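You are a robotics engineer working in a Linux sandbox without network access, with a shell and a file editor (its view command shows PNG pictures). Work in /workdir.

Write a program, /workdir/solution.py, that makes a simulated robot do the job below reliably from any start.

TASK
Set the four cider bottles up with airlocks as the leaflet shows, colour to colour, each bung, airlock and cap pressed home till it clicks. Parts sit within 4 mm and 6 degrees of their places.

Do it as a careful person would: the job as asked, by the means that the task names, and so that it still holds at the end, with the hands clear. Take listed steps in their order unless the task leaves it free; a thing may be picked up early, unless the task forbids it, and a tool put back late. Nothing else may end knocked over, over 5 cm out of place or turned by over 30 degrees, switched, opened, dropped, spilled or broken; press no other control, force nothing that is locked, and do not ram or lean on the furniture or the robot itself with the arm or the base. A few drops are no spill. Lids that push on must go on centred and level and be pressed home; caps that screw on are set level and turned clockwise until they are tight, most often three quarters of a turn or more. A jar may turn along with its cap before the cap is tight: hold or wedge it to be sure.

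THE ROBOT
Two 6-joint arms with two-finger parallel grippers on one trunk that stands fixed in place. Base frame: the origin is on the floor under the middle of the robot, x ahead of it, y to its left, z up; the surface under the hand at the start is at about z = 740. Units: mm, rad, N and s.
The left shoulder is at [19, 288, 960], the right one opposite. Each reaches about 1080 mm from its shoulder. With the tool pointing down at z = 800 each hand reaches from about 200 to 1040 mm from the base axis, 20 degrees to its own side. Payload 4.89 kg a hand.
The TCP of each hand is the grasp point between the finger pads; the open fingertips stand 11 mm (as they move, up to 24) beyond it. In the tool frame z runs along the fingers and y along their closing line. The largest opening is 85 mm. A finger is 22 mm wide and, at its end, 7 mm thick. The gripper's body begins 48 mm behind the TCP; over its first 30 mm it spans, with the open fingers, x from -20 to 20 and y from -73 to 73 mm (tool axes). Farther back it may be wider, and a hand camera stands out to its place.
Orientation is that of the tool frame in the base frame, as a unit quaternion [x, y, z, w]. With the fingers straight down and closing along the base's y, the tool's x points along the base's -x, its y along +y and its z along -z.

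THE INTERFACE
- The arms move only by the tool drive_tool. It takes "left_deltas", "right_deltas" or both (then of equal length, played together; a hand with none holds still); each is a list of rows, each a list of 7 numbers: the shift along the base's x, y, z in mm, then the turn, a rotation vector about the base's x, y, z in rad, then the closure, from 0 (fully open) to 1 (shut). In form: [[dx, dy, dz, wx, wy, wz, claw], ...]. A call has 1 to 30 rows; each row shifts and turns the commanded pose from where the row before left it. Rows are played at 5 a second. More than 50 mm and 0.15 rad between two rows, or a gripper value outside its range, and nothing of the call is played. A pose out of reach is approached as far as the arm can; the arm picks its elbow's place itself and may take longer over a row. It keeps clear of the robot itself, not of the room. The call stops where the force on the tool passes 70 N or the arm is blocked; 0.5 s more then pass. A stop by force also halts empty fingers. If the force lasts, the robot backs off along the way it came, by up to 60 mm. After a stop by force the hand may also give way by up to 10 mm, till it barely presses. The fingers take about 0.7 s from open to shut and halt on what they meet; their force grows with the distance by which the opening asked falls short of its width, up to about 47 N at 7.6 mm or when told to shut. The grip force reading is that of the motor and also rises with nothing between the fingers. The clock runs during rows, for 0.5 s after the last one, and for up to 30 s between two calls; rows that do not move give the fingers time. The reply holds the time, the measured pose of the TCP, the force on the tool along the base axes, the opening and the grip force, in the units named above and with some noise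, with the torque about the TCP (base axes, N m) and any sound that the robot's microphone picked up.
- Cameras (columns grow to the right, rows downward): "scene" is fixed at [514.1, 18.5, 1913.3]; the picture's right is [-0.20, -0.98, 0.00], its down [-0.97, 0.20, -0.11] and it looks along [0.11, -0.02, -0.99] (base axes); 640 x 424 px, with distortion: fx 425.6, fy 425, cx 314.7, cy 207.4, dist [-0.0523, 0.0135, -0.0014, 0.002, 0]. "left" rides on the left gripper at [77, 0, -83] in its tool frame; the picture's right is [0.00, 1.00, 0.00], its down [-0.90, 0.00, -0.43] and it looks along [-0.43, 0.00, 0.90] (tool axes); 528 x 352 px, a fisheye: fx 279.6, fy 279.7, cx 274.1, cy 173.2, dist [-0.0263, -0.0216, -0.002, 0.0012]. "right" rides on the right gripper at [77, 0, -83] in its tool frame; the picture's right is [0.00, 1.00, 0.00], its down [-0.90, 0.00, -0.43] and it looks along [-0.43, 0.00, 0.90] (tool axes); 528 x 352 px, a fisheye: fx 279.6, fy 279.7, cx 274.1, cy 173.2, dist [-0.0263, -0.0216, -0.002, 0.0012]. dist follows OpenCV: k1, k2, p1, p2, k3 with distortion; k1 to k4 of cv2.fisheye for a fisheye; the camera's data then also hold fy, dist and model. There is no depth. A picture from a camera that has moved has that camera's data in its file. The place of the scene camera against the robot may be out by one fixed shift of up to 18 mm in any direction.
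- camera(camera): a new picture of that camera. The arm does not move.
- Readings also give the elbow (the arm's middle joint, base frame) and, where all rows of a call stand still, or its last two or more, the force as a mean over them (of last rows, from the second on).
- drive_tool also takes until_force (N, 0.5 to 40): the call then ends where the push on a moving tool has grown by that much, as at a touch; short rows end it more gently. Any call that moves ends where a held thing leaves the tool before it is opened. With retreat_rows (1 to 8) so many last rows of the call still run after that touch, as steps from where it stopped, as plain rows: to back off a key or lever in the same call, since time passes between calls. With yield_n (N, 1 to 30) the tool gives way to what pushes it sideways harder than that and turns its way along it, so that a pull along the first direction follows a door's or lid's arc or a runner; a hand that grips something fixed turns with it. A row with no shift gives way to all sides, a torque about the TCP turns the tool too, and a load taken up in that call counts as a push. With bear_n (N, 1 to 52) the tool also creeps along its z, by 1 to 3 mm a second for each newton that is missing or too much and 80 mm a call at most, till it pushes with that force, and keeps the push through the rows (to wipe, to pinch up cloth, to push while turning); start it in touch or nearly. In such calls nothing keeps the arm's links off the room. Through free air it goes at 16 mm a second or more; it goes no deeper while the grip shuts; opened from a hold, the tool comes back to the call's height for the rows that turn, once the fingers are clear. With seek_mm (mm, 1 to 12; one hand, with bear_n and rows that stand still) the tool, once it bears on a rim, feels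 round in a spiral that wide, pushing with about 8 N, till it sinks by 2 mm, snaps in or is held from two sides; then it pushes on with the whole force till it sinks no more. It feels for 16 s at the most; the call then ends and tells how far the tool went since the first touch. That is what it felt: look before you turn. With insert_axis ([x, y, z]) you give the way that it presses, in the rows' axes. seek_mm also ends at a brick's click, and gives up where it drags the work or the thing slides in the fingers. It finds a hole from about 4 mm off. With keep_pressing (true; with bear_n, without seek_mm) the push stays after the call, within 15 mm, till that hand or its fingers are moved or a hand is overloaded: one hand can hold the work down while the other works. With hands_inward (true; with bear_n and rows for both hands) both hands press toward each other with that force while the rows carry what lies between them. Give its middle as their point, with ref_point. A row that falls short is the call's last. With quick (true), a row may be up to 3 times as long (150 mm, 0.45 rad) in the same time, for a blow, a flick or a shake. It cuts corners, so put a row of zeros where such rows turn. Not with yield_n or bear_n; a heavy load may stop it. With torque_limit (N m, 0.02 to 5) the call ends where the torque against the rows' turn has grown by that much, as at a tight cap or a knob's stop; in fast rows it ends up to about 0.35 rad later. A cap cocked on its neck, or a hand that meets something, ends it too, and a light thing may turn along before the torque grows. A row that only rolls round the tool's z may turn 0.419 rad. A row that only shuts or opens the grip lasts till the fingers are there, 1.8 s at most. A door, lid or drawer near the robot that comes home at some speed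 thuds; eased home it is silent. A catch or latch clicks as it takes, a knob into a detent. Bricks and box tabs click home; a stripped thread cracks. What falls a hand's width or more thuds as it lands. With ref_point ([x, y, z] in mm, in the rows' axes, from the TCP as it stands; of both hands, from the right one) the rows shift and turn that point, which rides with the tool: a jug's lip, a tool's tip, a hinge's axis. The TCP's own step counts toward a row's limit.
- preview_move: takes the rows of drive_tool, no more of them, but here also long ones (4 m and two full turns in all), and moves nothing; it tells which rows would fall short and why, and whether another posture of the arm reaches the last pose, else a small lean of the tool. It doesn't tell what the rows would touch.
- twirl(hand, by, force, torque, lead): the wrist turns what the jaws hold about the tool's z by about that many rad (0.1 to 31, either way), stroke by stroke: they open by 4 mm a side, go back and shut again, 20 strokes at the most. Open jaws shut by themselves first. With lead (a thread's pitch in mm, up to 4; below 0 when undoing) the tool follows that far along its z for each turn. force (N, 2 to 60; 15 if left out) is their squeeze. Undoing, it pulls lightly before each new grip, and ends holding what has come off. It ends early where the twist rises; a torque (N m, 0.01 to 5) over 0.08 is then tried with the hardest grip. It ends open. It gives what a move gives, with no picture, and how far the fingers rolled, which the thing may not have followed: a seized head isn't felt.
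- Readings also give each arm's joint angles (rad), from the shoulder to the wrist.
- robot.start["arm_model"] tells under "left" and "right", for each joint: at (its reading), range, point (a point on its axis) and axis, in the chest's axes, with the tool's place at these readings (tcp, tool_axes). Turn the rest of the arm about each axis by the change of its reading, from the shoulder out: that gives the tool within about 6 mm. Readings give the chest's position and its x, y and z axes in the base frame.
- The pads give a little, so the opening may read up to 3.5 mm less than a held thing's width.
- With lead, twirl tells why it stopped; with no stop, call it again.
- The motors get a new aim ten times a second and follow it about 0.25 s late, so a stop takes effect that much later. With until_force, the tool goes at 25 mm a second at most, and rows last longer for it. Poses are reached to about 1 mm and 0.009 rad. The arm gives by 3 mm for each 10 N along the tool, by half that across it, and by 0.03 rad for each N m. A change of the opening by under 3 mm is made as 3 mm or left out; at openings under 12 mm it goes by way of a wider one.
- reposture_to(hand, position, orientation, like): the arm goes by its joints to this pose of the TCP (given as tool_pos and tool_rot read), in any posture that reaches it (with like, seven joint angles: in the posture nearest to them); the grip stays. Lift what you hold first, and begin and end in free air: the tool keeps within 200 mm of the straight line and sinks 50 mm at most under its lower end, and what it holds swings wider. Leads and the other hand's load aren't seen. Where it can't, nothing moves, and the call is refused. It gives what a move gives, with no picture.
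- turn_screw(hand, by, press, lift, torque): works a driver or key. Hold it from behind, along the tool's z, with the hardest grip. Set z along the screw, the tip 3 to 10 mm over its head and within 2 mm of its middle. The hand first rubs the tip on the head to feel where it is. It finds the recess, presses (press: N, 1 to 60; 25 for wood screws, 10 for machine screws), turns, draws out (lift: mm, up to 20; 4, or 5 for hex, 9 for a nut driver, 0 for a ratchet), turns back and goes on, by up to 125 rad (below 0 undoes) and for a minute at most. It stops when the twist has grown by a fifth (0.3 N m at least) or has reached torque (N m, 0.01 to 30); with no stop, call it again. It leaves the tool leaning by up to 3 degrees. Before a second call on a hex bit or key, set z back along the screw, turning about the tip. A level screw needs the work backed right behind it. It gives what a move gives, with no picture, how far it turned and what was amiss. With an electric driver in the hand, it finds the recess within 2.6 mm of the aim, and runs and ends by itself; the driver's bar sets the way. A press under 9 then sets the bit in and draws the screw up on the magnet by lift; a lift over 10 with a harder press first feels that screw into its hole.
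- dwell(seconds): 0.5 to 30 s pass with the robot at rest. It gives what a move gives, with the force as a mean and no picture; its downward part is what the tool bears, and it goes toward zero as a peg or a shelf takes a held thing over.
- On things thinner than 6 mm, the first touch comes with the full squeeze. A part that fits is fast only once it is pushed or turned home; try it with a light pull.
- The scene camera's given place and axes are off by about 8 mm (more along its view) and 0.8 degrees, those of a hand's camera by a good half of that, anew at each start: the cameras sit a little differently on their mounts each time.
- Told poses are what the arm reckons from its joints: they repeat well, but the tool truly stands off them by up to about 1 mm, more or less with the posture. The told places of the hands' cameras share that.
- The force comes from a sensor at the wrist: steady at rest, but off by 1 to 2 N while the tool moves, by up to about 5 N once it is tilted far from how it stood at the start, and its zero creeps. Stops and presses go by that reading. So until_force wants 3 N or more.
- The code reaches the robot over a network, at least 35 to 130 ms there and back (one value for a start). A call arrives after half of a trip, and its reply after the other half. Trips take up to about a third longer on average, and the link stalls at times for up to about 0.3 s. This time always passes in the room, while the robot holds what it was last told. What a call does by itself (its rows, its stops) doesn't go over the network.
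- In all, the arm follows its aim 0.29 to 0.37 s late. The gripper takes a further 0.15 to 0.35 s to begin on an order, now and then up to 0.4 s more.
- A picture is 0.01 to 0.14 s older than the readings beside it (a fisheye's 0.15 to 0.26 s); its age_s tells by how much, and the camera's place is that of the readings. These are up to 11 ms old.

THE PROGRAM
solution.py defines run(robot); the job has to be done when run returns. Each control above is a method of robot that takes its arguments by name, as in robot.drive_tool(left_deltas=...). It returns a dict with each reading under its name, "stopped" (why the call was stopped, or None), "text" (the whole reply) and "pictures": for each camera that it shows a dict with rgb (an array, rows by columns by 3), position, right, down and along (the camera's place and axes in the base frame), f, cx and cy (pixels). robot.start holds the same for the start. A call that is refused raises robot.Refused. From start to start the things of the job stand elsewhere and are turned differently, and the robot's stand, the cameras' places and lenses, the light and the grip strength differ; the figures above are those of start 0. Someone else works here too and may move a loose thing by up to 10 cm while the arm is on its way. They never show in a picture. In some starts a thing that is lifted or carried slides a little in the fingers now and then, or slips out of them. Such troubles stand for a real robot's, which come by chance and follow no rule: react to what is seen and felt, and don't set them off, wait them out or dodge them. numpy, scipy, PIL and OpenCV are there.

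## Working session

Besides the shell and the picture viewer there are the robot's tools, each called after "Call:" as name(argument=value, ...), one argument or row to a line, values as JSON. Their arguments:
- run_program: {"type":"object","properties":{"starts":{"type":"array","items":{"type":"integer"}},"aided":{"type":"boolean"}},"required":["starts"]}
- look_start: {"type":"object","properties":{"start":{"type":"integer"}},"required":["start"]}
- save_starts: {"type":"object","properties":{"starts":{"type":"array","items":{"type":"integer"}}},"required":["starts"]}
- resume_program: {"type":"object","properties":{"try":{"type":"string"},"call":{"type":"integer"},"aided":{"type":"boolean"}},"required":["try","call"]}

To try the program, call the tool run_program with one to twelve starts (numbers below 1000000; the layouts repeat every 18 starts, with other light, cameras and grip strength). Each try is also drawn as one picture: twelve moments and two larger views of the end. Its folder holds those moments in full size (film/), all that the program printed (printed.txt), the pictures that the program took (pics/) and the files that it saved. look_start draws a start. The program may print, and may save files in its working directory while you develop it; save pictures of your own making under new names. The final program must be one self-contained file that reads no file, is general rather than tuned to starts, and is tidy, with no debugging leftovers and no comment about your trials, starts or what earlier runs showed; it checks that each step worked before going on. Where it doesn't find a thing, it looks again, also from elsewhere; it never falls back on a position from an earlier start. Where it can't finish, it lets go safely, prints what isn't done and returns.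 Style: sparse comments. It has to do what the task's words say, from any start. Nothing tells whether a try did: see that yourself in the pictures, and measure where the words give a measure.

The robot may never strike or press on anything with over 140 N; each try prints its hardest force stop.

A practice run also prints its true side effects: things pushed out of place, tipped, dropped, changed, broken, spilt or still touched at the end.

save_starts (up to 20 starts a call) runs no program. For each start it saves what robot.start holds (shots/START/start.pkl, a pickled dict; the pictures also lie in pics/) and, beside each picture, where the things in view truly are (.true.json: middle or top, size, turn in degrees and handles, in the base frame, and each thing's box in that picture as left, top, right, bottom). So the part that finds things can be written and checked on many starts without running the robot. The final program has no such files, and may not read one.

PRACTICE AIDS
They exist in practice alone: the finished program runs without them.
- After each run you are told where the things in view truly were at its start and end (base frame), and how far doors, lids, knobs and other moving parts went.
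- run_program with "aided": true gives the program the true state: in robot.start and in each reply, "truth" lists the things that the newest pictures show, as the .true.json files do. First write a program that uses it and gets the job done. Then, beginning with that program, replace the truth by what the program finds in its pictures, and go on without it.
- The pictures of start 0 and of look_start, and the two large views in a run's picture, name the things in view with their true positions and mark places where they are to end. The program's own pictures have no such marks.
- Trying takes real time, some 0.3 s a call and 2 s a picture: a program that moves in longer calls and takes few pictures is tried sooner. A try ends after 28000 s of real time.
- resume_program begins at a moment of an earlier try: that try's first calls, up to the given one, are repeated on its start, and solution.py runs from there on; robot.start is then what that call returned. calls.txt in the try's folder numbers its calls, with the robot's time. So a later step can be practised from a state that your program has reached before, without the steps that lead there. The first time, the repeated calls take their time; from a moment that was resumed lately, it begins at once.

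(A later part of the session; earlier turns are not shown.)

```bash
cd /workdir; cat src/10_shapes.py src/15_hand.py src/20_view.py
```

```text
"""Sets four cider bottles up in their stand with bung, airlock, float and dust cap."""
from contextlib import suppress
from dataclasses import dataclass, field, replace
from functools import cached_property, lru_cache
from itertools import combinations, product

import cv2
import numpy as np
from numpy.linalg import norm
from scipy.optimize import least_squares, linear_sum_assignment
from scipy.spatial.transform import Rotation

TABLE = 740.0
UP = np.array([0.0, 0.0, 1.0])
COLOURS = ("red", "green", "yellow", "blue")
KINDS = ("bottle", "bung", "airlock", "float", "cap")
CLICKING = ("bung", "airlock", "cap")

# Outlines of the turned parts about their middles: radius, height, look of the face that ends there.
PAINT, PLAIN, ANY, NAME = 1, 0, -1, -2
OUTLINE = {
    "bottle": [(0, -65, ANY), (33.2, -64.99, PLAIN), (33.2, -26, PLAIN), (33.2, 9, PAINT), (33, 17, PLAIN),
               (28, 30, ANY), (16.5, 41, ANY), (16.5, 64.99, ANY), (0, 65, ANY)],
    "bung": [(5, -13, ANY), (10.2, -12.99, PAINT), (12.3, 0.5, PAINT), (17.8, 0.51, PAINT), (17.8, 12, PAINT),
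             (16.8, 12.99, PAINT), (5.3, 13, PAINT), (5, -13, ANY)],
    "airlock": [(0, -39, ANY), (3.5, -38.99, PAINT), (4.6, -37, PAINT), (4.7, -17, PAINT), (8, -16.99, PAINT),
                (8, -14, PAINT), (17, -10, PAINT), (17, -5, PAINT), (17, 33, PLAIN), (17, 38.99, PAINT),
                (14.7, 39, PAINT), (14.7, 33, PAINT), (14.7, -5, ANY), (0, -4.99, ANY)],
    "float": [(0, -18, ANY), (10.5, -17.99, ANY), (10.5, 17.99, ANY), (0, 18, PAINT)],
    "cap": [(0, 4, ANY), (18.3, 3.99, PAINT), (18.3, -6, PAINT), (20.5, -5.99, PAINT), (20.5, 5.99, PAINT),
            (0, 6, PAINT)],
}
OUTLINE = {kind: np.array(rows, float) for kind, rows in OUTLINE.items()}
HALF = {kind: rows[:, 1].max() for kind, rows in OUTLINE.items()}
RADIUS = {kind: rows[:, 0].max() for kind, rows in OUTLINE.items()}
# Cylinders that enclose each part: radius, from height, to height.
HULL = {"bottle": [(33.5, -65, 35), (18, 35, 65)], "bung": [(18, -13, 13)], "float": [(10.5, -18, 18)],
        "airlock": [(17, -14, 39), (5, -39, -14)], "cap": [(20.5, -6, 6)]}
# Height of each part's middle over the table once it is home.
HOME = {"bottle": 77.0, "bung": 141.0, "airlock": 171.0, "float": 190.0, "cap": 208.0}
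# How far each part sinks into or over the one below it.
ENTRY = {"bottle": 24.0, "bung": 14.0, "airlock": 22.0, "float": 38.0, "cap": 10.0}
STAND_SIZE = np.array([344.0, 96.0, 36.0])
RACK_SIZE = np.array([240.0, 55.0, 30.0])
POCKETS = (-126.0, -42.0, 42.0, 126.0)
TAG_Y = -42.0
LABEL_HEIGHT = -8.8
FIRST_FLAT = np.radians(15)  # from a bottle's label to the nearest flat of its neck
LEGIBLE = 0.25


class Trouble(Exception):
    """A step did not work out."""


class Misfit(Trouble):
    """A part did not find its seat."""


def unit(v):
    return v / (norm(v, axis=-1, keepdims=True) + 1e-12)


def turn(vector):
    return Rotation.from_rotvec(vector).as_matrix()


def turn_vector(matrix):
    return Rotation.from_matrix(matrix).as_rotvec()


def wrap(angle):
    return (angle + np.pi) % (2 * np.pi) - np.pi


def heading(angle):
    angle = np.asarray(angle, float)
    return np.stack([np.cos(angle), np.sin(angle), 0 * angle], -1)


def bearing(v):
    return np.arctan2(v[..., 1], v[..., 0])


def across(axis):
    """Two unit vectors square to the axis and to each other."""
    u = unit(np.cross(axis, UP if abs(axis[2]) < 0.9 else [0.0, 1.0, 0.0]))
    return u, np.cross(axis, u)


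@dataclass(eq=False)
class Part:
    kind: str
    colour: str
    p: np.ndarray = None
    axis: np.ndarray = field(default_factory=UP.copy)
    label: np.ndarray = None
    clarity: float = 0.0
    views: tuple = ()
    home: bool = False

    def __str__(self):
        return f"{self.colour} {self.kind}"

    @property
    def size(self):
        return np.hypot(HALF[self.kind], RADIUS[self.kind])

    def cast(self, origin, rays):
        """Distance to the first face that each ray meets, and that face's look."""
        rows = OUTLINE[self.kind]
        r0, h0 = rows[:-1, 0], rows[:-1, 1]
        dr, dh = np.diff(rows[:, 0]), np.diff(rows[:, 1])
        near = rays @ (self.p - origin)
        o = origin + near[:, None] * rays - self.p
        oh, rh = (o @ self.axis)[:, None], (rays @ self.axis)[:, None]
        m, n = r0 + dr / dh * (oh - h0), dr / dh * rh
        a, b = 1 - rh ** 2 - n ** 2, -oh * rh - m * n
        c = (o * o).sum(1)[:, None] - oh ** 2 - m ** 2
        with np.errstate(invalid="ignore", divide="ignore"):
            root = np.sqrt(b * b - a * c)
            t = np.stack([(-b - root) / a, (-b + root) / a])
            t = np.where(np.abs((oh + t * rh - h0) / dh - 0.5) <= 0.5, t, np.inf).min(0)
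        depth = t.min(1)
        look = np.where(np.isfinite(depth), rows[1:, 2][t.argmin(1)], PLAIN)
        hit = o + np.where(np.isfinite(depth), depth, 0)[:, None] * rays
        if self.kind == "float" and self.axis[2] < 0.7:  # only its lit upper side stands out
            lit = (hit[:, 2] > -1) & (np.abs(hit @ self.axis) < 17.9)
            look = np.where(look == PLAIN, PLAIN, np.where(lit, PAINT, ANY))
        if self.label is not None:
            named = (hit @ self.label > 27.5) & (np.abs(hit @ self.axis - LABEL_HEIGHT) < 12)
            look[named & (look == PAINT)] = NAME
        return near + depth, look

    def distance(self, points):
        d = points - self.p
        h = d @ self.axis
        r = np.sqrt(np.maximum((d * d).sum(-1) - h * h, 0))
        gaps = [outside(np.stack([r - radius, np.abs(h - (lo + hi) / 2) - (hi - lo) / 2], -1))
                for radius, lo, hi in HULL[self.kind]]
        return np.min(gaps, 0)

    def lines(self, eye, pitch):
        """Points on the rims and flanks that can border the paint, with their tangents."""
        rows = OUTLINE[self.kind]
        u, v = across(self.axis)
        to_eye = eye - self.p
        facing, off = np.arctan2(to_eye @ v, to_eye @ u), np.hypot(to_eye @ u, to_eye @ v)
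        painted = np.append((rows[:, 2] == PAINT) | (self.kind == "float"), False)
        points, tangents = [], []
        for i, (r, h, _) in enumerate(rows):
            if r > 0 and (painted[i] or painted[i + 1]):
                count = max(8, int(2 * np.pi * r / pitch))
                t = facing + np.arange(count)[:, None] * 2 * np.pi / count
                points.append(self.p + h * self.axis + r * (np.cos(t) * u + np.sin(t) * v))
                tangents.append(np.cos(t) * v - np.sin(t) * u)
            r0, h0, _ = rows[i - 1]
            if i and painted[i] and h - h0 > 3 and off > r:
                s = np.linspace(0, 1, int((h - h0) / pitch) + 3)[1:-1, None]
                for t in facing + np.arccos(r / off) * np.array([-1, 1]):
                    out = np.cos(t) * u + np.sin(t) * v
                    points.append(self.p + (h0 + s * (h - h0)) * self.axis + (r0 + s * (r - r0)) * out)
                    tangents.append(np.tile(unit((h - h0) * self.axis + (r - r0) * out), (len(s), 1)))
        return np.vstack(points), np.vstack(tangents)

    def shift(self, move, spin):
        self.p, self.axis = self.p + move, turn(spin) @ self.axis
        if self.label is not None:
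            self.label = turn(spin) @ self.label


@dataclass(eq=False)
class Box:
    p: np.ndarray
    axes: np.ndarray
    half: np.ndarray
    colour: str = "wood"

    @property
    def size(self):
        return norm(self.half)

    def cast(self, origin, rays):
        o, d = (origin - self.p) @ self.axes, rays @ self.axes + 1e-12
        t = np.sort([(-self.half - o) / d, (self.half - o) / d], 0)
        enter, leave = t[0].max(1), t[1].min(1)
        hit = (enter < leave) & (enter > 0)
        return np.where(hit, enter, np.inf), np.where(hit, PAINT, PLAIN)

    def lines(self, eye, pitch):
        points, tangents = [], []
        for i, a, b in product(range(3), (-1, 1), (-1, 1)):
            s = np.linspace(-1, 1, int(self.half[i] / pitch) + 3)[1:-1]
            points.append(np.roll(np.stack([s, a + 0 * s, b + 0 * s], 1), i, 1) * self.half)
            tangents.append(np.tile(self.axes[:, i], (len(s), 1)))
        return self.p + np.vstack(points) @ self.axes.T, np.vstack(tangents)

    def distance(self, points):
        return outside(np.abs((points - self.p) @ self.axes) - self.half)

    def shift(self, move, spin):
        self.p, self.axes = self.p + move, turn(spin) @ self.axes


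def outside(excess):
    return norm(np.maximum(excess, 0), axis=-1) + np.minimum(excess.max(-1), 0)


@dataclass
class Pose:
    """One tool pose, or an array of them."""
    p: np.ndarray
    axes: np.ndarray

    def __getitem__(self, index):
        return Pose(self.p[index], self.axes[index])

    def moved(self, by):
        return Pose(self.p + by, self.axes)

    def backed(self, by):
        return self.moved(-by * self.axes[..., 2])

    def place(self, points):
        return self.p[..., None, :] + points @ np.swapaxes(self.axes, -1, -2)


def tool_axes(ahead, pitch, up=UP):
    """Fingers that point against `up` and lean toward `ahead` by the pitch, with the camera behind them."""
    c, s = np.cos(pitch)[..., None], np.sin(pitch)[..., None]
    return np.stack(np.broadcast_arrays(-c * ahead - s * up, np.cross(up, ahead), s * ahead - c * up), -1)


def between(a, b, stride, laps=0):
    """Poses along the straight way from a to b. The turn is a tilt and a twist about the vertical."""
    change = b.axes @ a.axes.T
    twist = wrap(2 * np.arctan2(*Rotation.from_matrix(change).as_quat()[2:])) + 2 * np.pi * laps
    tilt = turn_vector(turn(-twist * UP) @ change)
    count = int(max(norm(b.p - a.p), 300 * np.hypot(twist, norm(tilt))) / stride) + 1
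    s = np.linspace(0, 1, count + 1)[1:, None]
    return Pose(a.p + s * (b.p - a.p), turn(s * twist * UP) @ turn(s * tilt) @ a.axes)


LENS = np.array([77.0, 0.0, -83.0])
WIDE = 85.0


def closure(width):
    return float(np.interp(width, [0, 17, 25.1, 34.3, 42.4, 64.5, WIDE], [1, 0.8, 0.7, 0.6, 0.5, 0.25, 0]))


def tip_depth(width):
    """How far the fingertips stand beyond the TCP at this opening."""
    return np.sqrt(57.15 ** 2 - (width / 2 - 5.7) ** 2) - 33.2


def finger_outlines(width):
    """Corners of convex pieces that cover the fingers, in the tool frame."""
    y, z = width / 2, tip_depth(width)
    pieces = [[(11, y, z), (11, y + 8, z), (11, y, z - 38), (11, y + 17, z - 38)],
              [(20, y + 1, z - 38), (15, y + 32, z - 44), (20, 6, -78), (15, 70, -78)]]
    return [np.array([(sx * a, sy * b, c) for a, b, c in piece for sx in (-1, 1)])
            for piece in pieces for sy in (-1, 1)] + [np.array(list(product((-24, 24), (-40, 0, 40), (-66, -90))))]


def hand_balls(width):
    """Balls (x, y, z, radius) that cover the fingers, the gripper and its camera, in the tool frame."""
    y, z = width / 2, tip_depth(width)
    half = [(x, y + out, z, 0) for x in (-11, 11) for out in (0, 7)]
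    half += [(x, y + 3.7, z - back, 3.7) for x in (-7.5, 0, 7.5) for back in (4, 13, 23, 33)]
    half += [(s * x, y + out, z - back, r) for s in (-1, 1)
             for x, out, back, r in ((6, 8, 24, 6), (5, 11, 34, 8), (11, 10, 45, 10), (6, 25, 51, 12))]
    half += [(0, y / 2 + 42, z / 2 - 64, 19), (0, 57, -80, 21), (0, 24, -92, 34), (84, 10, -100, 33)]
    middle = [(0, 0, -125, 48), (0, 0, -165, 50), (52, 0, -125, 32)]
    return np.vstack([half, np.array(half) * [1, -1, 1, 1], middle])


def part_balls(part):
    """Balls that cover a part, in the base frame."""
    u, v = across(part.axis)
    t = np.arange(10)[:, None] * np.pi / 5
    rings = [part.p + h * part.axis + (r - 4) * (np.cos(t) * u + np.sin(t) * v)
             for r, lo, hi in HULL[part.kind] for h in np.linspace(lo + 4, hi - 4, int((hi - lo) / 25) + 2)]
    return np.insert(np.vstack(rings), 3, 5, axis=1)


def clearance(centres, radii, things):
    """The least gap between each set of balls and the things, and that to the table."""
    gap = np.full(centres.shape[:-2], 100.0)
    lo, hi = centres.reshape(-1, 3).min(0), centres.reshape(-1, 3).max(0)
    for thing in things:
        if norm(thing.p - np.clip(thing.p, lo, hi)) < thing.size + 70:
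            gap = np.minimum(gap, (thing.distance(centres) - radii).min(-1))
    return gap, (centres[..., 2] - radii).min(-1) - TABLE


# Hue, its tolerance (degrees), and the strengths at which a pixel starts to count and counts in full.
TINTS = {"red": (0, 13, 0.22, 0.42), "green": (128, 28, 0.15, 0.3), "yellow": (49, 11, 0.35, 0.6),
         "blue": (222, 20, 0.2, 0.38), "wood": (30, 7, 0.25, 0.4), "brown": (19, 8, 0.15, 0.28)}


def sample(image, uv):
    flat = uv.reshape(-1, uv.shape[-2], 2).astype(np.float32)
    return cv2.remap(image, flat, None, cv2.INTER_LINEAR).reshape(uv.shape[:-1] + image.shape[2:])


def ramp(x, lo, hi):
    return np.clip((x - lo) / (hi - lo), 0, 1).astype(np.float32)


class View:
    """A picture from a hand's camera. `mount` is that camera's shared correction: shift and turn."""

    def __init__(self, picture, mount, fingers):
        self.rgb = np.asarray(picture["rgb"], np.uint8)
        self.told_eye = np.array(picture["position"], float)
        self.told_axes = Rotation.from_matrix(
            np.array([picture["right"], picture["down"], picture["along"]], float).T).as_matrix()
        self.focal = np.array([picture["f"], picture.get("fy", picture["f"])], float)
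        self.centre = np.array([picture["cx"], picture["cy"]], float)
        self.lens = np.append(np.array(picture["dist"], float)[3::-1], 1)
        self.mount, self.fingers = mount, fingers
        self.remount()

    def remount(self):
        self.eye = self.told_eye + self.told_axes @ self.mount[:3]
        self.axes = self.told_axes @ turn(self.mount[3:])

    def project(self, points):
        c = (points - self.eye) @ self.axes
        r = np.hypot(c[..., 0], c[..., 1]) + 1e-9
        angle = np.minimum(np.arctan2(r, c[..., 2]), 1.4)
        return c[..., :2] * (angle * np.polyval(self.lens, angle ** 2) / r)[..., None] * self.focal + self.centre

    def own_rays(self, uv):
        q = (uv - self.centre) / self.focal
        bent = angle = norm(q, axis=-1, keepdims=True) + 1e-9
        for _ in range(6):
            angle = np.minimum(bent / np.polyval(self.lens, np.minimum(angle, 1.4) ** 2), 1.4)
        return np.concatenate([q * np.sin(angle) / bent, np.cos(angle)], -1)

    def rays(self, uv):
        return self.own_rays(uv) @ self.axes.T

    def on_plane(self, uv, z):
        ray = self.rays(uv)
        return self.eye + ray * (z - self.eye[2]) / np.minimum(ray[..., 2:], -1e-3)

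    def open_area(self, margin):
        """Where the picture shows neither the hand nor the lens's dark corners."""
        mask = np.zeros(self.rgb.shape[:2], np.uint8)
        cv2.circle(mask, self.centre.astype(int).tolist(), int(0.95 * self.focal[0]), 1, -1)
        for outline in self.fingers:
            cv2.fillConvexPoly(mask, cv2.convexHull(self.project(outline).astype(np.int32)), 0)
        return cv2.erode(mask, np.ones((2 * margin + 1,) * 2, np.uint8), borderValue=0)

    @cached_property
    def usable(self):
        return self.open_area(1).astype(np.float32)

    def shows(self, points):
        return sample(self.usable, self.project(np.atleast_2d(points))) > 0.99

    @cached_property
    def balanced(self):
        """The picture, scaled so that the table's grey is 1 in each channel."""
        x, y = np.meshgrid(np.arange(600, 1000, 12.0), np.arange(-520, 560, 12.0))
        spots = np.stack([x, y, 0 * x + TABLE], -1).reshape(-1, 3)
        pixels = sample(self.rgb, self.project(spots))[self.shows(spots)].astype(float)
        if len(pixels) < 40:
            pixels = self.rgb[::8, ::8].reshape(-1, 3).astype(float)
        pixels = pixels[pixels.max(1) >= 0.7 * np.median(pixels.max(1))] + 1
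        tint = np.log(pixels[:, [0, 2]] / pixels[:, 1:2])
        trial = tint[::max(1, len(tint) // 150)]
        close = norm(trial[:, None] - tint, axis=-1) < 0.04
        best = np.argmax(close.sum(1) * np.exp(-(norm(trial, axis=1) / 0.35) ** 2))
        return (self.rgb / np.median(pixels[close[best]], 0)).astype(np.float32)

    @cached_property
    def hsv(self):
        return cv2.cvtColor(cv2.GaussianBlur(self.balanced, (0, 0), 0.6), cv2.COLOR_RGB2HSV)

    @lru_cache(maxsize=24)
    def strength(self, colour):
        """How strongly each pixel shows the colour."""
        hue, saturation, value = np.moveaxis(self.hsv, -1, 0)
        if colour == "white":
            grey = np.where((saturation < 0.2) & (value > 0.45), value, 1)
            small = np.clip(grey[::4, ::4] * 100, 0, 255).astype(np.uint8)
            ground = cv2.resize(cv2.medianBlur(small, 27), value.shape[::-1]).astype(np.float32) / 100
            return np.maximum(value / np.maximum(ground, 0.3) - 1, 0) * ramp(saturation, 0.32, 0.2)
        middle, width = TINTS[colour][:2]
        off = np.abs((hue - middle + 180) % 360 - 180)
        return saturation * ramp(off, 1.25 * width, 0.75 * width) * ramp(value, 0.08, 0.2)

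    @lru_cache(maxsize=24)
    def member(self, colour):
        return ramp(self.strength(colour), *((0.1, 0.24) if colour == "white" else TINTS[colour][2:]))


def calibrate(views):
    """Finds how the camera sits on the hand from features that its pictures share. Returns their places."""
    sift = cv2.SIFT_create(700, contrastThreshold=0.015, enable_precise_upscale=True)
    features = []
    for view in views:
        keys, words = sift.detectAndCompute(cv2.cvtColor(view.rgb, cv2.COLOR_RGB2GRAY), view.open_area(14))
        features.append((view.own_rays(np.array([k.pt for k in keys])), np.sqrt(words / words.sum(1)[:, None])))
    pairs, rays = [], []
    for i, j in combinations(range(len(views)), 2):
        a, b = features[i][0] @ views[i].axes.T, features[j][0] @ views[j].axes.T
        na, nb = np.cross(views[j].eye - views[i].eye, a), np.cross(views[j].eye - views[i].eye, b)
        skew = na @ b.T / np.sqrt((na ** 2).sum(1)[:, None] + (nb ** 2).sum(1))
        unlike = np.where(np.abs(skew) > 0.055, 4, 2 - 2 * features[i][1] @ features[j][1].T)
        match, two = unlike.argmin(1), np.partition(unlike, 1, axis=1)
        good = (two[:, 0] < np.minimum(0.25, 0.64 * two[:, 1])) & (unlike.argmin(0)[match] == np.arange(len(a)))
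        pairs += [(i, j)] * good.sum()
        rays += zip(features[i][0][good], features[j][0][match[good]])
    if len(pairs) < 100:
        raise Trouble("a hand's camera sees too little to be calibrated")
    axes = np.array([v.told_axes for v in views])[np.array(pairs)]
    eyes = np.array([v.told_eye for v in views])[np.array(pairs)]
    rays = np.array(rays)

    def sight_lines(mount):
        return eyes + axes @ mount[:3], np.einsum("nkij,nkj->nki", axes, rays @ turn(mount[3:]).T)

    def misses(mount):
        eye, ray = sight_lines(mount)
        normal = np.cross((eye[:, 1] - eye[:, 0])[:, None], ray)
        return views[0].focal[0] * (normal[:, 0] * ray[:, 1]).sum(1) / np.sqrt((normal ** 2).sum((1, 2)))

    mount = views[0].mount
    for scale in (3, 1, 0.4):
        mount[:] = least_squares(misses, mount, loss="cauchy", f_scale=scale, x_scale=[1] * 3 + [0.003] * 3).x
    for view in views:
        view.remount()
    eye, ray = sight_lines(mount)
    sure = (np.abs(misses(mount)) < 0.6) & ((ray[:, 0] * ray[:, 1]).sum(1) < 0.985)
    square = np.eye(3) - ray[sure][..., None] * ray[sure][..., None, :]
    return np.linalg.solve(square.sum(1), (square @ eye[sure][..., None]).sum(1))[..., 0]
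```

```bash
cd /workdir; cat src/30_find.py src/40_arm.py
```

```text
def first_hit(things, view, uv):
    """For each pixel, the index of the nearest thing (-1 for none) and its look there."""
    rays = view.rays(uv.reshape(-1, 2))
    depth, look = np.moveaxis(np.array([thing.cast(view.eye, rays) for thing in things]), 1, 0)
    nearest = depth.argmin(0)
    return (np.where(np.isfinite(depth.min(0)), nearest, -1).reshape(uv.shape[:-1]),
            look[nearest, np.arange(len(rays))].reshape(uv.shape[:-1]))


def in_line(thing, scene, view):
    """The thing, followed by whatever may overlap it in the picture."""
    def cone(t):
        return np.arcsin(min(1, t.size / norm(t.p - view.eye)))

    ray = unit(thing.p - view.eye)
    return [thing] + [t for t in scene if t is not thing
                      and unit(t.p - view.eye) @ ray > np.cos(cone(t) + cone(thing))]


def edges(thing, view, scene, reach):
    """Measures the paint's border: its points, their pull on the picture, how far off they show, how many were due."""
    points, tangents = thing.lines(view.eye, 3 * norm(thing.p - view.eye) / view.focal[0])
    uv = view.project(points)
    normal = unit(view.project(points + 0.1 * tangents) - uv)[:, ::-1] * [1, -1]
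    things = in_line(thing, scene, view)
    probes = np.array([-2.5, -1.2, -0.12, 0.12, 1.2, 2.5])
    who, look = first_hit(things, view, uv[:, None] + probes[:, None] * normal[:, None])
    own = (who == 0) & (look == PAINT)
    alike = np.array([t.colour == thing.colour for t in things] + [False])[who] & np.isin(look, (PAINT, NAME))
    forward = own[:, 1:3].all(1) & ~alike[:, 3:].any(1)
    keep = (forward | (own[:, 3:5].all(1) & ~alike[:, :3].any(1))) & view.shows(points)
    if not keep.any():
        return np.zeros((0, 3)), np.zeros((0, 3)), np.zeros(0), 0
    normal = np.where(forward[:, None], normal, -normal)[keep]
    points, uv = points[keep], uv[keep]

    def profile(image, offsets):
        return sample(image, uv[:, None] + offsets[..., None] * normal[:, None])

    offsets = np.arange(-reach, reach + 0.1, 0.5)
    strength = view.strength(thing.colour)
    step = (profile(strength, offsets - 1.3) - profile(strength, offsets + 1.3)) * (1 - 0.35 * (offsets / reach) ** 2)
    off = offsets[step.argmax(1)]
    for _ in range(2):
        rgb = profile(view.balanced, off[:, None] + np.linspace(-2.25, 2.25, 10))
        change = rgb[:, 0] - rgb[:, -1]
        level = ((rgb - rgb[:, -1:]) * change[:, None]).sum(-1) / ((change ** 2).sum(-1)[:, None] + 1e-6)
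        off = off + np.clip(0.5 * np.clip(level, 0, 1).sum(1) - 2.5, -1, 1)
    found = (step.max(1) > 0.08) & (norm(change, axis=1) > 0.1)
    pull = np.stack([((view.project(points + 0.1 * e) - uv) * normal).sum(1) * 10 for e in np.eye(3)], 1)
    return points[found], pull[found], off[found], len(points)


def fit(things, views, scene, spread, frame=np.eye(3), pivot=None, reaches=(5, 3, 2)):
    """Moves the things as one body onto their borders in the pictures.

    `spread` is how far they may be off: three shifts along and three turns about the frame's axes.
    Returns the share of the border that was found in place, and how many of its points were due.
    """
    pivot = things[0].p if pivot is None else pivot
    stiffness, total = np.diag(1 / np.square(spread, dtype=float)), np.zeros(6)
    for reach in reaches:
        seen = [edges(thing, view, scene, reach) for thing in things for view in views]
        points, pull, off = (np.concatenate([s[i] for s in seen]) for i in range(3))
        due = sum(s[3] for s in seen)
        if len(off) < 8:
            return 0.0, due
        slope = np.hstack([pull @ frame, np.cross(points - pivot, pull) @ frame])
        step = np.zeros(6)
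        for scale in np.geomspace(reach, max(0.45, reach / 5), 5):
            weighted = slope.T / (1 + ((off - slope @ step) / scale) ** 2)
            step = np.linalg.solve(weighted @ slope + stiffness, weighted @ off - stiffness @ total)
        total += step
        move, spin = frame @ step[:3], frame @ step[3:]
        for thing in things:
            thing.shift(move + (turn(spin) - np.eye(3)) @ (thing.p - pivot), spin)
        pivot = pivot + move
    return (np.abs(off - slope @ step) < np.maximum(1, 0.6 * norm(pull, axis=1))).sum() / due, due


ON_TABLE = (20, 20, 0.01, 1e-4, 1e-4, 0.5)


def agreement(part, view, scene):
    """Overlap between the part's paint and that colour in the picture, and the pixels of paint in view."""
    scale = view.focal[0] / norm(part.p - view.eye)
    u, v = across(part.axis)
    radius, half = RADIUS[part.kind] + 3, HALF[part.kind] + 3
    signs = np.array(list(product((-1, 1), repeat=3)))
    corners = view.project(part.p + signs @ np.array([radius * u, radius * v, half * part.axis]))
    lo, hi = corners.min(0), corners.max(0)
    if (hi < 0).any() or (lo > view.rgb.shape[1::-1]).any():
        return 0.0, 0.0
    pitch = max(1.0, (hi - lo).max() / 34)
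    uv = np.stack(np.meshgrid(*(np.arange(a, b + pitch, pitch) for a, b in zip(lo, hi))), -1)
    things = in_line(part, scene, view)
    who, look = first_hit(things, view, uv)
    alike = np.array([t is not part and t.colour == part.colour for t in things] + [False])[who]
    paint = (who == 0) & (look == PAINT)
    size = 2 * int(np.ceil(4.5 * scale / pitch)) + 1
    around = cv2.dilate((who == 0).astype(np.uint8), cv2.getStructuringElement(cv2.MORPH_ELLIPSE, (size, size))) > 0
    usable = sample(view.usable, uv) > 0.99
    counts = around & ~alike & (look >= PLAIN) & usable
    if (paint & usable).sum() <= 0.6 * (part.cast(view.eye, view.rays(uv.reshape(-1, 2)))[1] == PAINT).sum():
        return 0.0, 0.0
    shown, paint = sample(view.member(part.colour), uv)[counts], paint[counts]
    return np.minimum(shown, paint).sum() / (np.maximum(shown, paint).sum() + 1e-6), paint.sum() * pitch ** 2


def score(part, views, scene):
    overlap, area = np.array([agreement(part, view, scene) for view in views]).T
    return float(overlap @ np.sqrt(area) / (np.sqrt(area).sum() + 2))


def best_views(p, views, count=8):
    return sorted((v for v in views if v.shows(p)[0]), key=lambda v: norm(p - v.eye))[:count]


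def read_label(bottle, views, scene):
    """Finds the side on which the name breaks the bottle's band, and how clearly both its ends show."""
    u, v = across(bottle.axis)
    angles = np.radians(np.arange(360))[:, None]
    out = np.cos(angles) * u + np.sin(angles) * v
    points = bottle.p + RADIUS["bottle"] * out + (LABEL_HEIGHT + np.array([-5, 0, 5]))[:, None, None] * bottle.axis
    blank, weight = np.full(360, 0.02), np.full(360, 0.05)
    bottle.label = None
    for view in views:
        uv = view.project(points)
        facing = np.maximum((unit(view.eye - points) * out).sum(-1) - 0.15, 0) * 250 / norm(view.eye - bottle.p)
        w = facing * view.shows(points) * (first_hit(in_line(bottle, scene, view), view, uv)[0] == 0)
        strength = sample(view.strength(bottle.colour), uv)
        if (w > 0).sum() > 60:
            full = max(np.percentile(strength[w > 0], 85), TINTS[bottle.colour][3])
            blank, weight = blank + (w * ramp(strength / full, 0.7, 0.2)).sum(0), weight + w.sum(0)
    window = np.where(np.abs(wrap(angles[:, 0])) < 0.55, 1.0, 0.0)
    window = window * (1.3 - np.abs(wrap(angles[:, 0])))
    middle = np.argmax(np.fft.irfft(np.fft.rfft(blank / weight) * np.fft.rfft(window)))
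    near = (middle + np.arange(-42, 43)) % 360
    bottle.label = unit((blank / weight)[near] @ out[near])
    bottle.clarity = weight[near[np.r_[4:20, -20:-4]]].min() * ((blank / weight)[near].mean() > 0.41)


# Other ways to rest than upright: the upward part of the axis, and the height of the middle.
UPSETS = {"bottle": [(0, 33.2)], "bung": [(-1, 13), (0.46, 14.1), (0, 17.5)], "airlock": [(-1, 39)],
          "float": [(0, 10.5)], "cap": [(0, 20.5)]}
# From this hollowness on, an end counts as the open one.
HOLLOW = {"float": 0.2, "cap": 0.07}
# Heights at which a patch of paint may lie on each part.
PATCHES = {"bottle": [-8], "bung": [4, 7], "airlock": [-5, 15, 35], "float": [0, 12, 18], "cap": [3]}


def resting_guesses(kind, colour, view, uv, neighbours, upset):
    """For each way to rest on the table, parts that would show a patch of their paint at this pixel."""
    def guess(axis, height, patch):
        p = view.on_plane(uv, TABLE + height + patch * axis[2]) - patch * axis
        if kind == "bottle":
            p = p + 24 * axis[2] * unit((p - view.eye) * [1, 1, 0])
        return Part(kind, colour, p, axis)

    ways = []
    for rise, height in [(1, HALF[kind])] + (UPSETS[kind] if upset else []):
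        if abs(rise) == 1:
            ways.append([guess(rise * UP, height, patch) for patch in PATCHES[kind]])
        else:
            axes = rise * UP + np.sqrt(1 - rise ** 2) * heading(np.arange(16) * np.pi / 8)
            ways.append([guess(axis, height, PATCHES[kind][0]) for axis in axes])
    if kind == "airlock":
        spans = view.on_plane(neighbours, TABLE + RADIUS[kind]) - view.on_plane(uv, TABLE + RADIUS[kind])
        ways.append([guess(unit(span), RADIUS[kind], 36 - norm(span)) for span in spans if 38 < norm(span) < 68])
    return ways


def on_table(p):
    return 380 < p[0] < 1250 and abs(p[1]) < 850


def play(part):
    """How a part that rests on the table may differ from its estimate."""
    may_lean = part.kind in (["airlock"] if part.axis[2] > 0.7 else ["bung", "bottle"] if part.axis[2] > -0.7 else [])
    return (20, 20, 2, 0.2, 0.2, 0.5) if may_lean and part.p[2] < TABLE + 60 else ON_TABLE


def hollowness(part, normal, views):
    """How much darker the end that faces this way is inside than on its rim."""
    u, v = across(normal)
    t = np.arange(24)[:, None] * np.pi / 12
    middle = part.p + HALF[part.kind] * normal
    radii = RADIUS[part.kind] - np.arange(1, 8.6, 0.75)
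    rings = middle + radii[:, None, None] * (np.cos(t) * u + np.sin(t) * v)
    marks = []
    for view in best_views(middle, [view for view in views if unit(view.eye - middle) @ normal > 0.4], 3):
        _, saturation, value = np.moveaxis(sample(view.hsv, view.project(rings)), -1, 0)
        level = value * (1 if part.colour == "white" else saturation) + 1e-3
        marks.append(np.percentile((1 - level[4:] / level[:-4]).max(0), 60))
    return np.median(marks) if marks else HOLLOW[part.kind]


def glint(bottle, views):
    """How plainly the glass shows along the flanks of the foot and of the neck."""
    marks = [0.0]
    for view, (radius, height), sign in product(views, ((33, -55), (16.5, 55)), (-1, 1)):
        side = sign * unit(np.cross(bottle.axis, view.eye - bottle.p))
        steps = np.linspace(-1, 1, 9)[:, None]
        strip = bottle.p + (height + 9 * steps[:, None]) * bottle.axis + (radius + 4 * steps) * side
        if view.shows(strip).all():
            profile = np.median(sample(view.balanced, view.project(strip)), 0)
            marks.append(min(np.abs(np.diff(profile, 2, axis=0)).mean(), 0.04))
    return np.mean(marks)


def settle(part, views, scene):
    """Fits a resting part to all pictures that show it. Returns how well it explains them."""
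    views = best_views(part.p, views)
    if not views:
        return 0.0
    if part.kind == "bottle":
        read_label(part, views, scene)
    share = fit([part], views, scene, play(part), reaches=(4, 3, 2))[0]
    usual = part.kind == "airlock" or part.axis[2] > 0.98
    quality = np.sqrt(share * score(part, views, scene)) * (1 if usual else 0.95)
    if part.kind in HOLLOW and hollowness(part, part.axis, views) > hollowness(part, -part.axis, views):
        part.axis = -part.axis
    if part.kind == "bottle" and not usual:  # the band looks the same from both ends
        flipped = replace(part, p=part.p + 2 * LABEL_HEIGHT * part.axis, axis=-part.axis)
        log('glint', part.axis, '%.3f %.3f' % (glint(part, views), glint(flipped, views)))  #D
        if glint(flipped, views) > glint(part, views):
            part.p, part.axis = flipped.p, flipped.axis
    return quality


def detect(colour, kinds, views, scene, upset=False):
    """The parts of this colour that rest on the table, surest first, each with its score."""
    found = []
    for view in views:
        mask = (view.member(colour) * view.usable > 0.5).astype(np.uint8)
        if colour == "white":
            mask = cv2.morphologyEx(mask, cv2.MORPH_OPEN, np.ones((5, 5), np.uint8))
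        _, labels, stats, middles = cv2.connectedComponentsWithStats(mask)
        blobs = [i for i in np.argsort(-stats[:, 4]) if i and stats[i, 4] >= 25]
        for i in blobs:
            spot = view.on_plane(middles[i], TABLE + 25)
            area = stats[i, 4] * (norm(spot - view.eye) / view.focal[0]) ** 2
            if not 100 < area < 5000 or norm(spot - view.eye) > 650 or not on_table(spot):
                continue
            sure = [part for part, quality in found if quality > 0.62 and not upset]
            sure += [thing for thing in scene if thing.colour == colour]
            if sure and (first_hit(sure, view, np.argwhere(labels == i)[::5, ::-1] * 1.0)[0] >= 0).mean() > 0.6:
                continue
            ray = view.rays(middles[i:i + 1])
            behind = min(t.cast(view.eye, ray)[0][0] for t in scene) + 45
            for kind in kinds:
                for guesses in resting_guesses(kind, colour, view, middles[i], middles[blobs], upset):
                    marked = [(agreement(g, view, scene)[0], g) for g in guesses
                              if norm(g.p - view.eye) < behind and all(t.distance(g.p) > 4 for t in scene)]
                    mark, part = max(marked, key=lambda pair: pair[0], default=(0, None))
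                    if mark > 0.25 and fit([part], [view], scene, ON_TABLE, reaches=(7, 4, 3))[0] > 0.3:
                        found.append((part, settle(part, views, scene)))
    chosen = []
    for part, quality in sorted(found, key=lambda f: -f[1]):
        if quality > 0.4 and all(min(c.distance(part.p), part.distance(c.p)) > 4 for c, _ in chosen):
            chosen.append((part, quality))
    return chosen


def plan_view(views, colour, points):
    """How much of the colour the views show at these points."""
    total, weight = 0, 1e-3
    for view in views:
        w = view.shows(points) * (300 / norm(points - view.eye, axis=-1)) ** 2
        total, weight = total + w * sample(view.member(colour), view.project(points)), weight + w
    return (total / weight).astype(np.float32)


def find_block(views, colour, size, scene=()):
    """The block of this colour and size on the table, or None."""
    cell = 4.0
    x, y = np.meshgrid(np.arange(400, 1200, cell), np.arange(-760, 760, cell))
    points = np.stack([x, y, 0 * x + TABLE + size[2]], -1)
    shown = plan_view(views, colour, points)
    span = np.arange(-52, 53) * cell
    best = (0.45, None)
    for yaw in np.radians(np.arange(0, 180, 3)):
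        axes = turn(yaw * UP)
        gap = outside(np.abs(np.stack(np.meshgrid(span, span), -1) @ axes[:2, :2]) - size[:2] / 2)
        inner, border = gap < 0, (gap > 6) & (gap < 26)
        match = cv2.filter2D(shown, -1, (inner / inner.sum() - border / border.sum()).astype(np.float32))
        if match.max() > best[0]:
            best = (match.max(), Box(points.reshape(-1, 3)[match.argmax()] - size[2] / 2 * UP, axes, size / 2, colour))
    block = best[1]
    if block and best_views(block.p, views):
        fit([block], best_views(block.p, views), scene, ON_TABLE, reaches=(7, 4, 2))
    return block


def read_tags(stand, views):
    """Turns the stand's frame so that its tags lie at -y, and returns each colour's pocket along x."""
    along = np.linspace(-25, 25, 11)
    local = np.array([[(x + a, TAG_Y, stand.half[2]) for a in along] for x in POCKETS])
    readings = []
    for axes in (stand.axes, stand.axes * [-1, -1, 1]):
        shown = np.array([plan_view(views, c, stand.p + local @ axes.T).mean(1) for c in COLOURS])
        rows, pockets = linear_sum_assignment(-shown)
        readings.append((shown[rows, pockets].mean(), axes, pockets))
    quality, stand.axes, pockets = max(readings, key=lambda r: r[0])
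    return {c: POCKETS[i] for c, i in zip(COLOURS, pockets)} if quality > 0.25 else None


def find_leaflet(points):
    """A slab round the leaning board on which many of the features lie, or None."""
    points = points[(points[:, 2] > TABLE + 10) & (points[:, 2] < TABLE + 350) & (norm(points[:, :2], axis=1) < 1500)]
    if len(points) < 30:
        return None
    trios = points[np.random.default_rng(0).integers(len(points), size=(3000, 3))]
    normals = unit(np.cross(trios[:, 1] - trios[:, 0], trios[:, 2] - trios[:, 0]))
    near = np.abs(points @ normals.T - (trios[:, 0] * normals).sum(1)) < 3
    on = points[near[:, np.argmax(near.sum(0) * (np.abs(np.abs(normals[:, 2]) - 0.55) < 0.35))]]
    if len(on) < 25:
        return None
    normal = np.linalg.svd(on - on.mean(0), full_matrices=False)[2][2]
    normal *= np.sign(normal[2])
    side = unit(np.cross(UP, normal))
    axes = np.array([side, np.cross(normal, side), normal]).T
    local = (on - on.mean(0)) @ axes
    lo = np.array([np.percentile(local[:, 0], 2) - 35, (TABLE - on[:, 2].mean()) / axes[2, 1], -150])
    hi = np.array([np.percentile(local[:, 0], 98) + 35, lo[1] + 300, 2])
    return Box(on.mean(0) + axes @ (lo + hi) / 2, axes, (hi - lo) / 2, "paper")


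# The robot rounds each row to these steps.
GRAIN = np.array([0.1, 0.1, 0.1, 0.001, 0.001, 0.001])


class Arm:
    """One arm with its gripper and camera. A held part's pose follows the tool."""

    def __init__(self, robot, name):
        self.robot, self.name = robot, name
        self.side = 1 if name == "left" else -1
        model = robot.start["arm_model"][name]
        points, axes = np.array(model["point"]), np.array(model["axis"])
        self.base = points[0] + robot.start["chest position"]
        self.upper, self.fore = (norm(np.cross(points[i] - points[j], axes[1])) for i, j in ((3, 1), (4, 3)))
        self.offset = (points[5] - points[0]) @ axes[1]
        self.wrist = abs((points[6] - points[5]) @ axes[5])
        self.hand = abs((model["tcp"] - points[5]) @ axes[6])
        self.rest = Pose(np.array([420, 560 * self.side, TABLE + 360]), tool_axes(heading(0), 0))
        self.mount = np.zeros(6)
        self.held, self.claw, self.clicked = None, 0.0, False
        self.read(robot.start)
        self.aim = self.pose

    def read(self, reply):
        pose = Pose(np.array(reply[f"{self.name}_tool_pos"], float),
                    Rotation.from_quat(reply[f"{self.name}_tool_rot"]).as_matrix())
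        if self.held:
            change = pose.axes @ self.pose.axes.T
            self.held.shift(pose.p + change @ (self.held.p - self.pose.p) - self.held.p, turn_vector(change))
        self.pose, self.width = pose, reply[f"{self.name}_width"]
        self.force = np.array(reply[f"{self.name}_contact_force"], float)
        self.torque = np.array(reply[f"{self.name}_ft_torque"], float)  #D
        self.clicked |= any(word in str(reply.get("heard")) for word in ("snap", "click"))

    def swing(self, pose):
        """The heading of the plane in which the arm bends."""
        wrist = pose.backed(self.hand).p - self.base
        return bearing(wrist) - np.arcsin(np.clip(self.offset / norm(wrist[..., :2], axis=-1), -1, 1))

    def posture(self, pose, allowance=0):
        """How hard the poses are for the arm (infinite if out of reach), and points along its wrist and forearm."""
        along, wrist, swing = pose.axes[..., 2], pose.backed(self.hand).p, self.swing(pose)
        lateral = heading(swing + np.pi / 2)
        link = unit(np.cross(along, lateral))
        knee = wrist - self.wrist * link
        end = knee - self.offset * lateral
        stretch = norm(end - self.base, axis=-1)
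        slack = self.upper + self.fore - stretch
        roll = np.arccos(np.clip(-(link * pose.axes[..., 0]).sum(-1), -1, 1))
        fold = -np.sign(self.offset) * (along * lateral).sum(-1)
        margin = np.min([(slack - 10) / 50, stretch / 200 - 1, 2.95 - roll, -0.42 - along[..., 2],
                         self.side * swing + 1.05, 0.8 - fold], 0)
        strain = 2 * np.exp(-slack / 15) + np.exp(4 * (roll - 2.9)) + 0.1 * roll + (1 + along[..., 2])
        cosine = (self.fore ** 2 + stretch ** 2 - self.upper ** 2) / (2 * self.fore * stretch)
        cosine, back = np.clip(cosine, -1, 1)[..., None], unit(self.base - end)
        forearm = cosine * back + np.sqrt(1 - cosine ** 2) * np.cross(lateral, back)
        points = [wrist + 30 * along, wrist - 25 * along, knee + 40 * link, knee - 25 * link, (knee + end) / 2,
                  end - 0.15 * self.offset * lateral] + [end + d * forearm for d in (50, 110, 170, 230)]
        return np.where(margin > -allowance, strain, np.inf), np.stack(points, -2)

    def gaps(self, pose, width, things, load=None):
        balls = hand_balls(width) if load is None else np.vstack([hand_balls(width), load])
        limb = self.posture(pose)[1]
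        return clearance(np.concatenate([pose.place(balls[:, :3]), limb], -2),
                         np.append(balls[:, 3], [55] * limb.shape[-2]), things)

    def drive(self, rows, **options):
        """Plays the rows. Returns whether a touch that was asked for ended them."""
        for i in range(0, len(rows), 30):
            chunk = [[*map(float, row), self.claw] for row in rows[i:i + 30]]
            try:
                reply = self.robot.drive_tool(**{f"{self.name}_deltas": chunk}, **options)
            except self.robot.Refused as refusal:
                self.aim = self.pose
                raise Trouble(f"a move was refused: {refusal}") from None
            self.read(reply)
            trace(self, reply, len(chunk), options)  #D
            if self.held and "left the tool" in str(reply["stopped"]):
                self.read(self.robot.dwell(seconds=1.5))
            if reply["stopped"]:
                self.aim = self.pose
            if self.held and self.width < 4:
                part, self.held, self.aim = self.held, None, self.pose
                raise Trouble(f"the {part} is not in the hand")
            if reply["stopped"] and not options:
                raise Trouble(f"the {self.name} arm was stopped: {reply['stopped']}")
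            if reply["stopped"]:
                return True
        return False

    def follow(self, way, leeway=4, **options):
        p, axes = np.vstack([[self.aim.p], way.p]), np.vstack([[self.aim.axes], way.axes])
        rows = np.hstack([np.diff(p, axis=0), turn_vector(axes[1:] @ np.swapaxes(axes[:-1], 1, 2))])
        rows = np.diff(np.round(rows.cumsum(0) / GRAIN), axis=0, prepend=0) * GRAIN
        self.aim = way[-1]
        touched = self.drive(np.vstack([rows, np.zeros(6)]), **options)
        off, askew = self.pose.p - self.aim.p, turn_vector(self.pose.axes @ self.aim.axes.T)
        if norm(off) > leeway or norm(askew) > leeway / 80:
            self.aim = self.pose
            raise Trouble(f"the {self.name} arm fell short")
        if norm(off) < 3:
            self.aim = Pose(self.aim.p + 0.2 * off, turn(0.2 * askew) @ self.aim.axes)
        return touched

    def slide(self, goal, stride=20, leeway=4):
        self.follow(between(self.aim, goal, stride), leeway)

    def touch(self, goal, force=5, stride=4):
        return self.follow(between(self.aim, goal, stride), 3 + force, until_force=force)

    def grip(self, width):
        if abs(closure(width) - self.claw) > 0.01:
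            self.claw = closure(width)
            self.drive(np.zeros((1, 6)))

    def route(self, goal, things):
        """The lowest clear way to the goal: up, across and down. If need be, the hand draws in to turn."""
        load = None
        if self.held:
            load = part_balls(self.held)
            load[:, :3] = (load[:, :3] - self.pose.p) @ self.pose.axes

        def least_gap(way):
            return np.min(self.gaps(way, self.width, things, load))

        def clear(way, gap):
            return np.isfinite(self.posture(way, allowance)[0][:-1]).all() and least_gap(way) > gap

        def drawn_in(pose, by=0, to=np.inf):
            outward = heading(self.swing(pose))
            return pose.moved(-max(by, (pose.p - self.base) @ outward - to) * outward)

        def exits(pose, level):
            tops = [drawn_in(pose, by).moved(max(0, level - pose.p[2]) * UP) for by in (0, 35, 110)]
            return [top for top in tops if clear(between(pose, top, 10), min(least_gap(pose) - 1.5, 4))]

        start = self.aim
        levels = np.arange(min(start.p[2], goal.p[2]), TABLE + 480, 20)
        for allowance, span, level in product((0, 0.25), (np.inf, 560), levels):
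            for a, d, laps in product(exits(start, level), exits(goal, level), (0, 1, -1)):
                b, c = drawn_in(a, to=span), drawn_in(d, to=span)
                if all(clear(leg, 14) for leg in (between(a, b, 12), between(b, c, 12, laps), between(c, d, 12))):
                    return (between(start, a, 25), between(a, b, 42), between(b, c, 42, laps), between(c, d, 42),
                            between(d, goal, 20))
        raise Trouble(f"the {self.name} arm finds no clear way")

    def travel(self, goal, things):
        for leg in self.route(goal, things):
            if len(leg.p) > 1 or norm(leg.p - self.aim.p) + norm(leg.axes - self.aim.axes) > 0.01:
                self.follow(leg)

    def look(self):
        picture = self.robot.camera(camera=self.name)["pictures"][self.name]
        view = View(picture, self.mount, [self.pose.place(corners) for corners in finger_outlines(self.width)])
        snapshot(self, view)  #D
        return view
```

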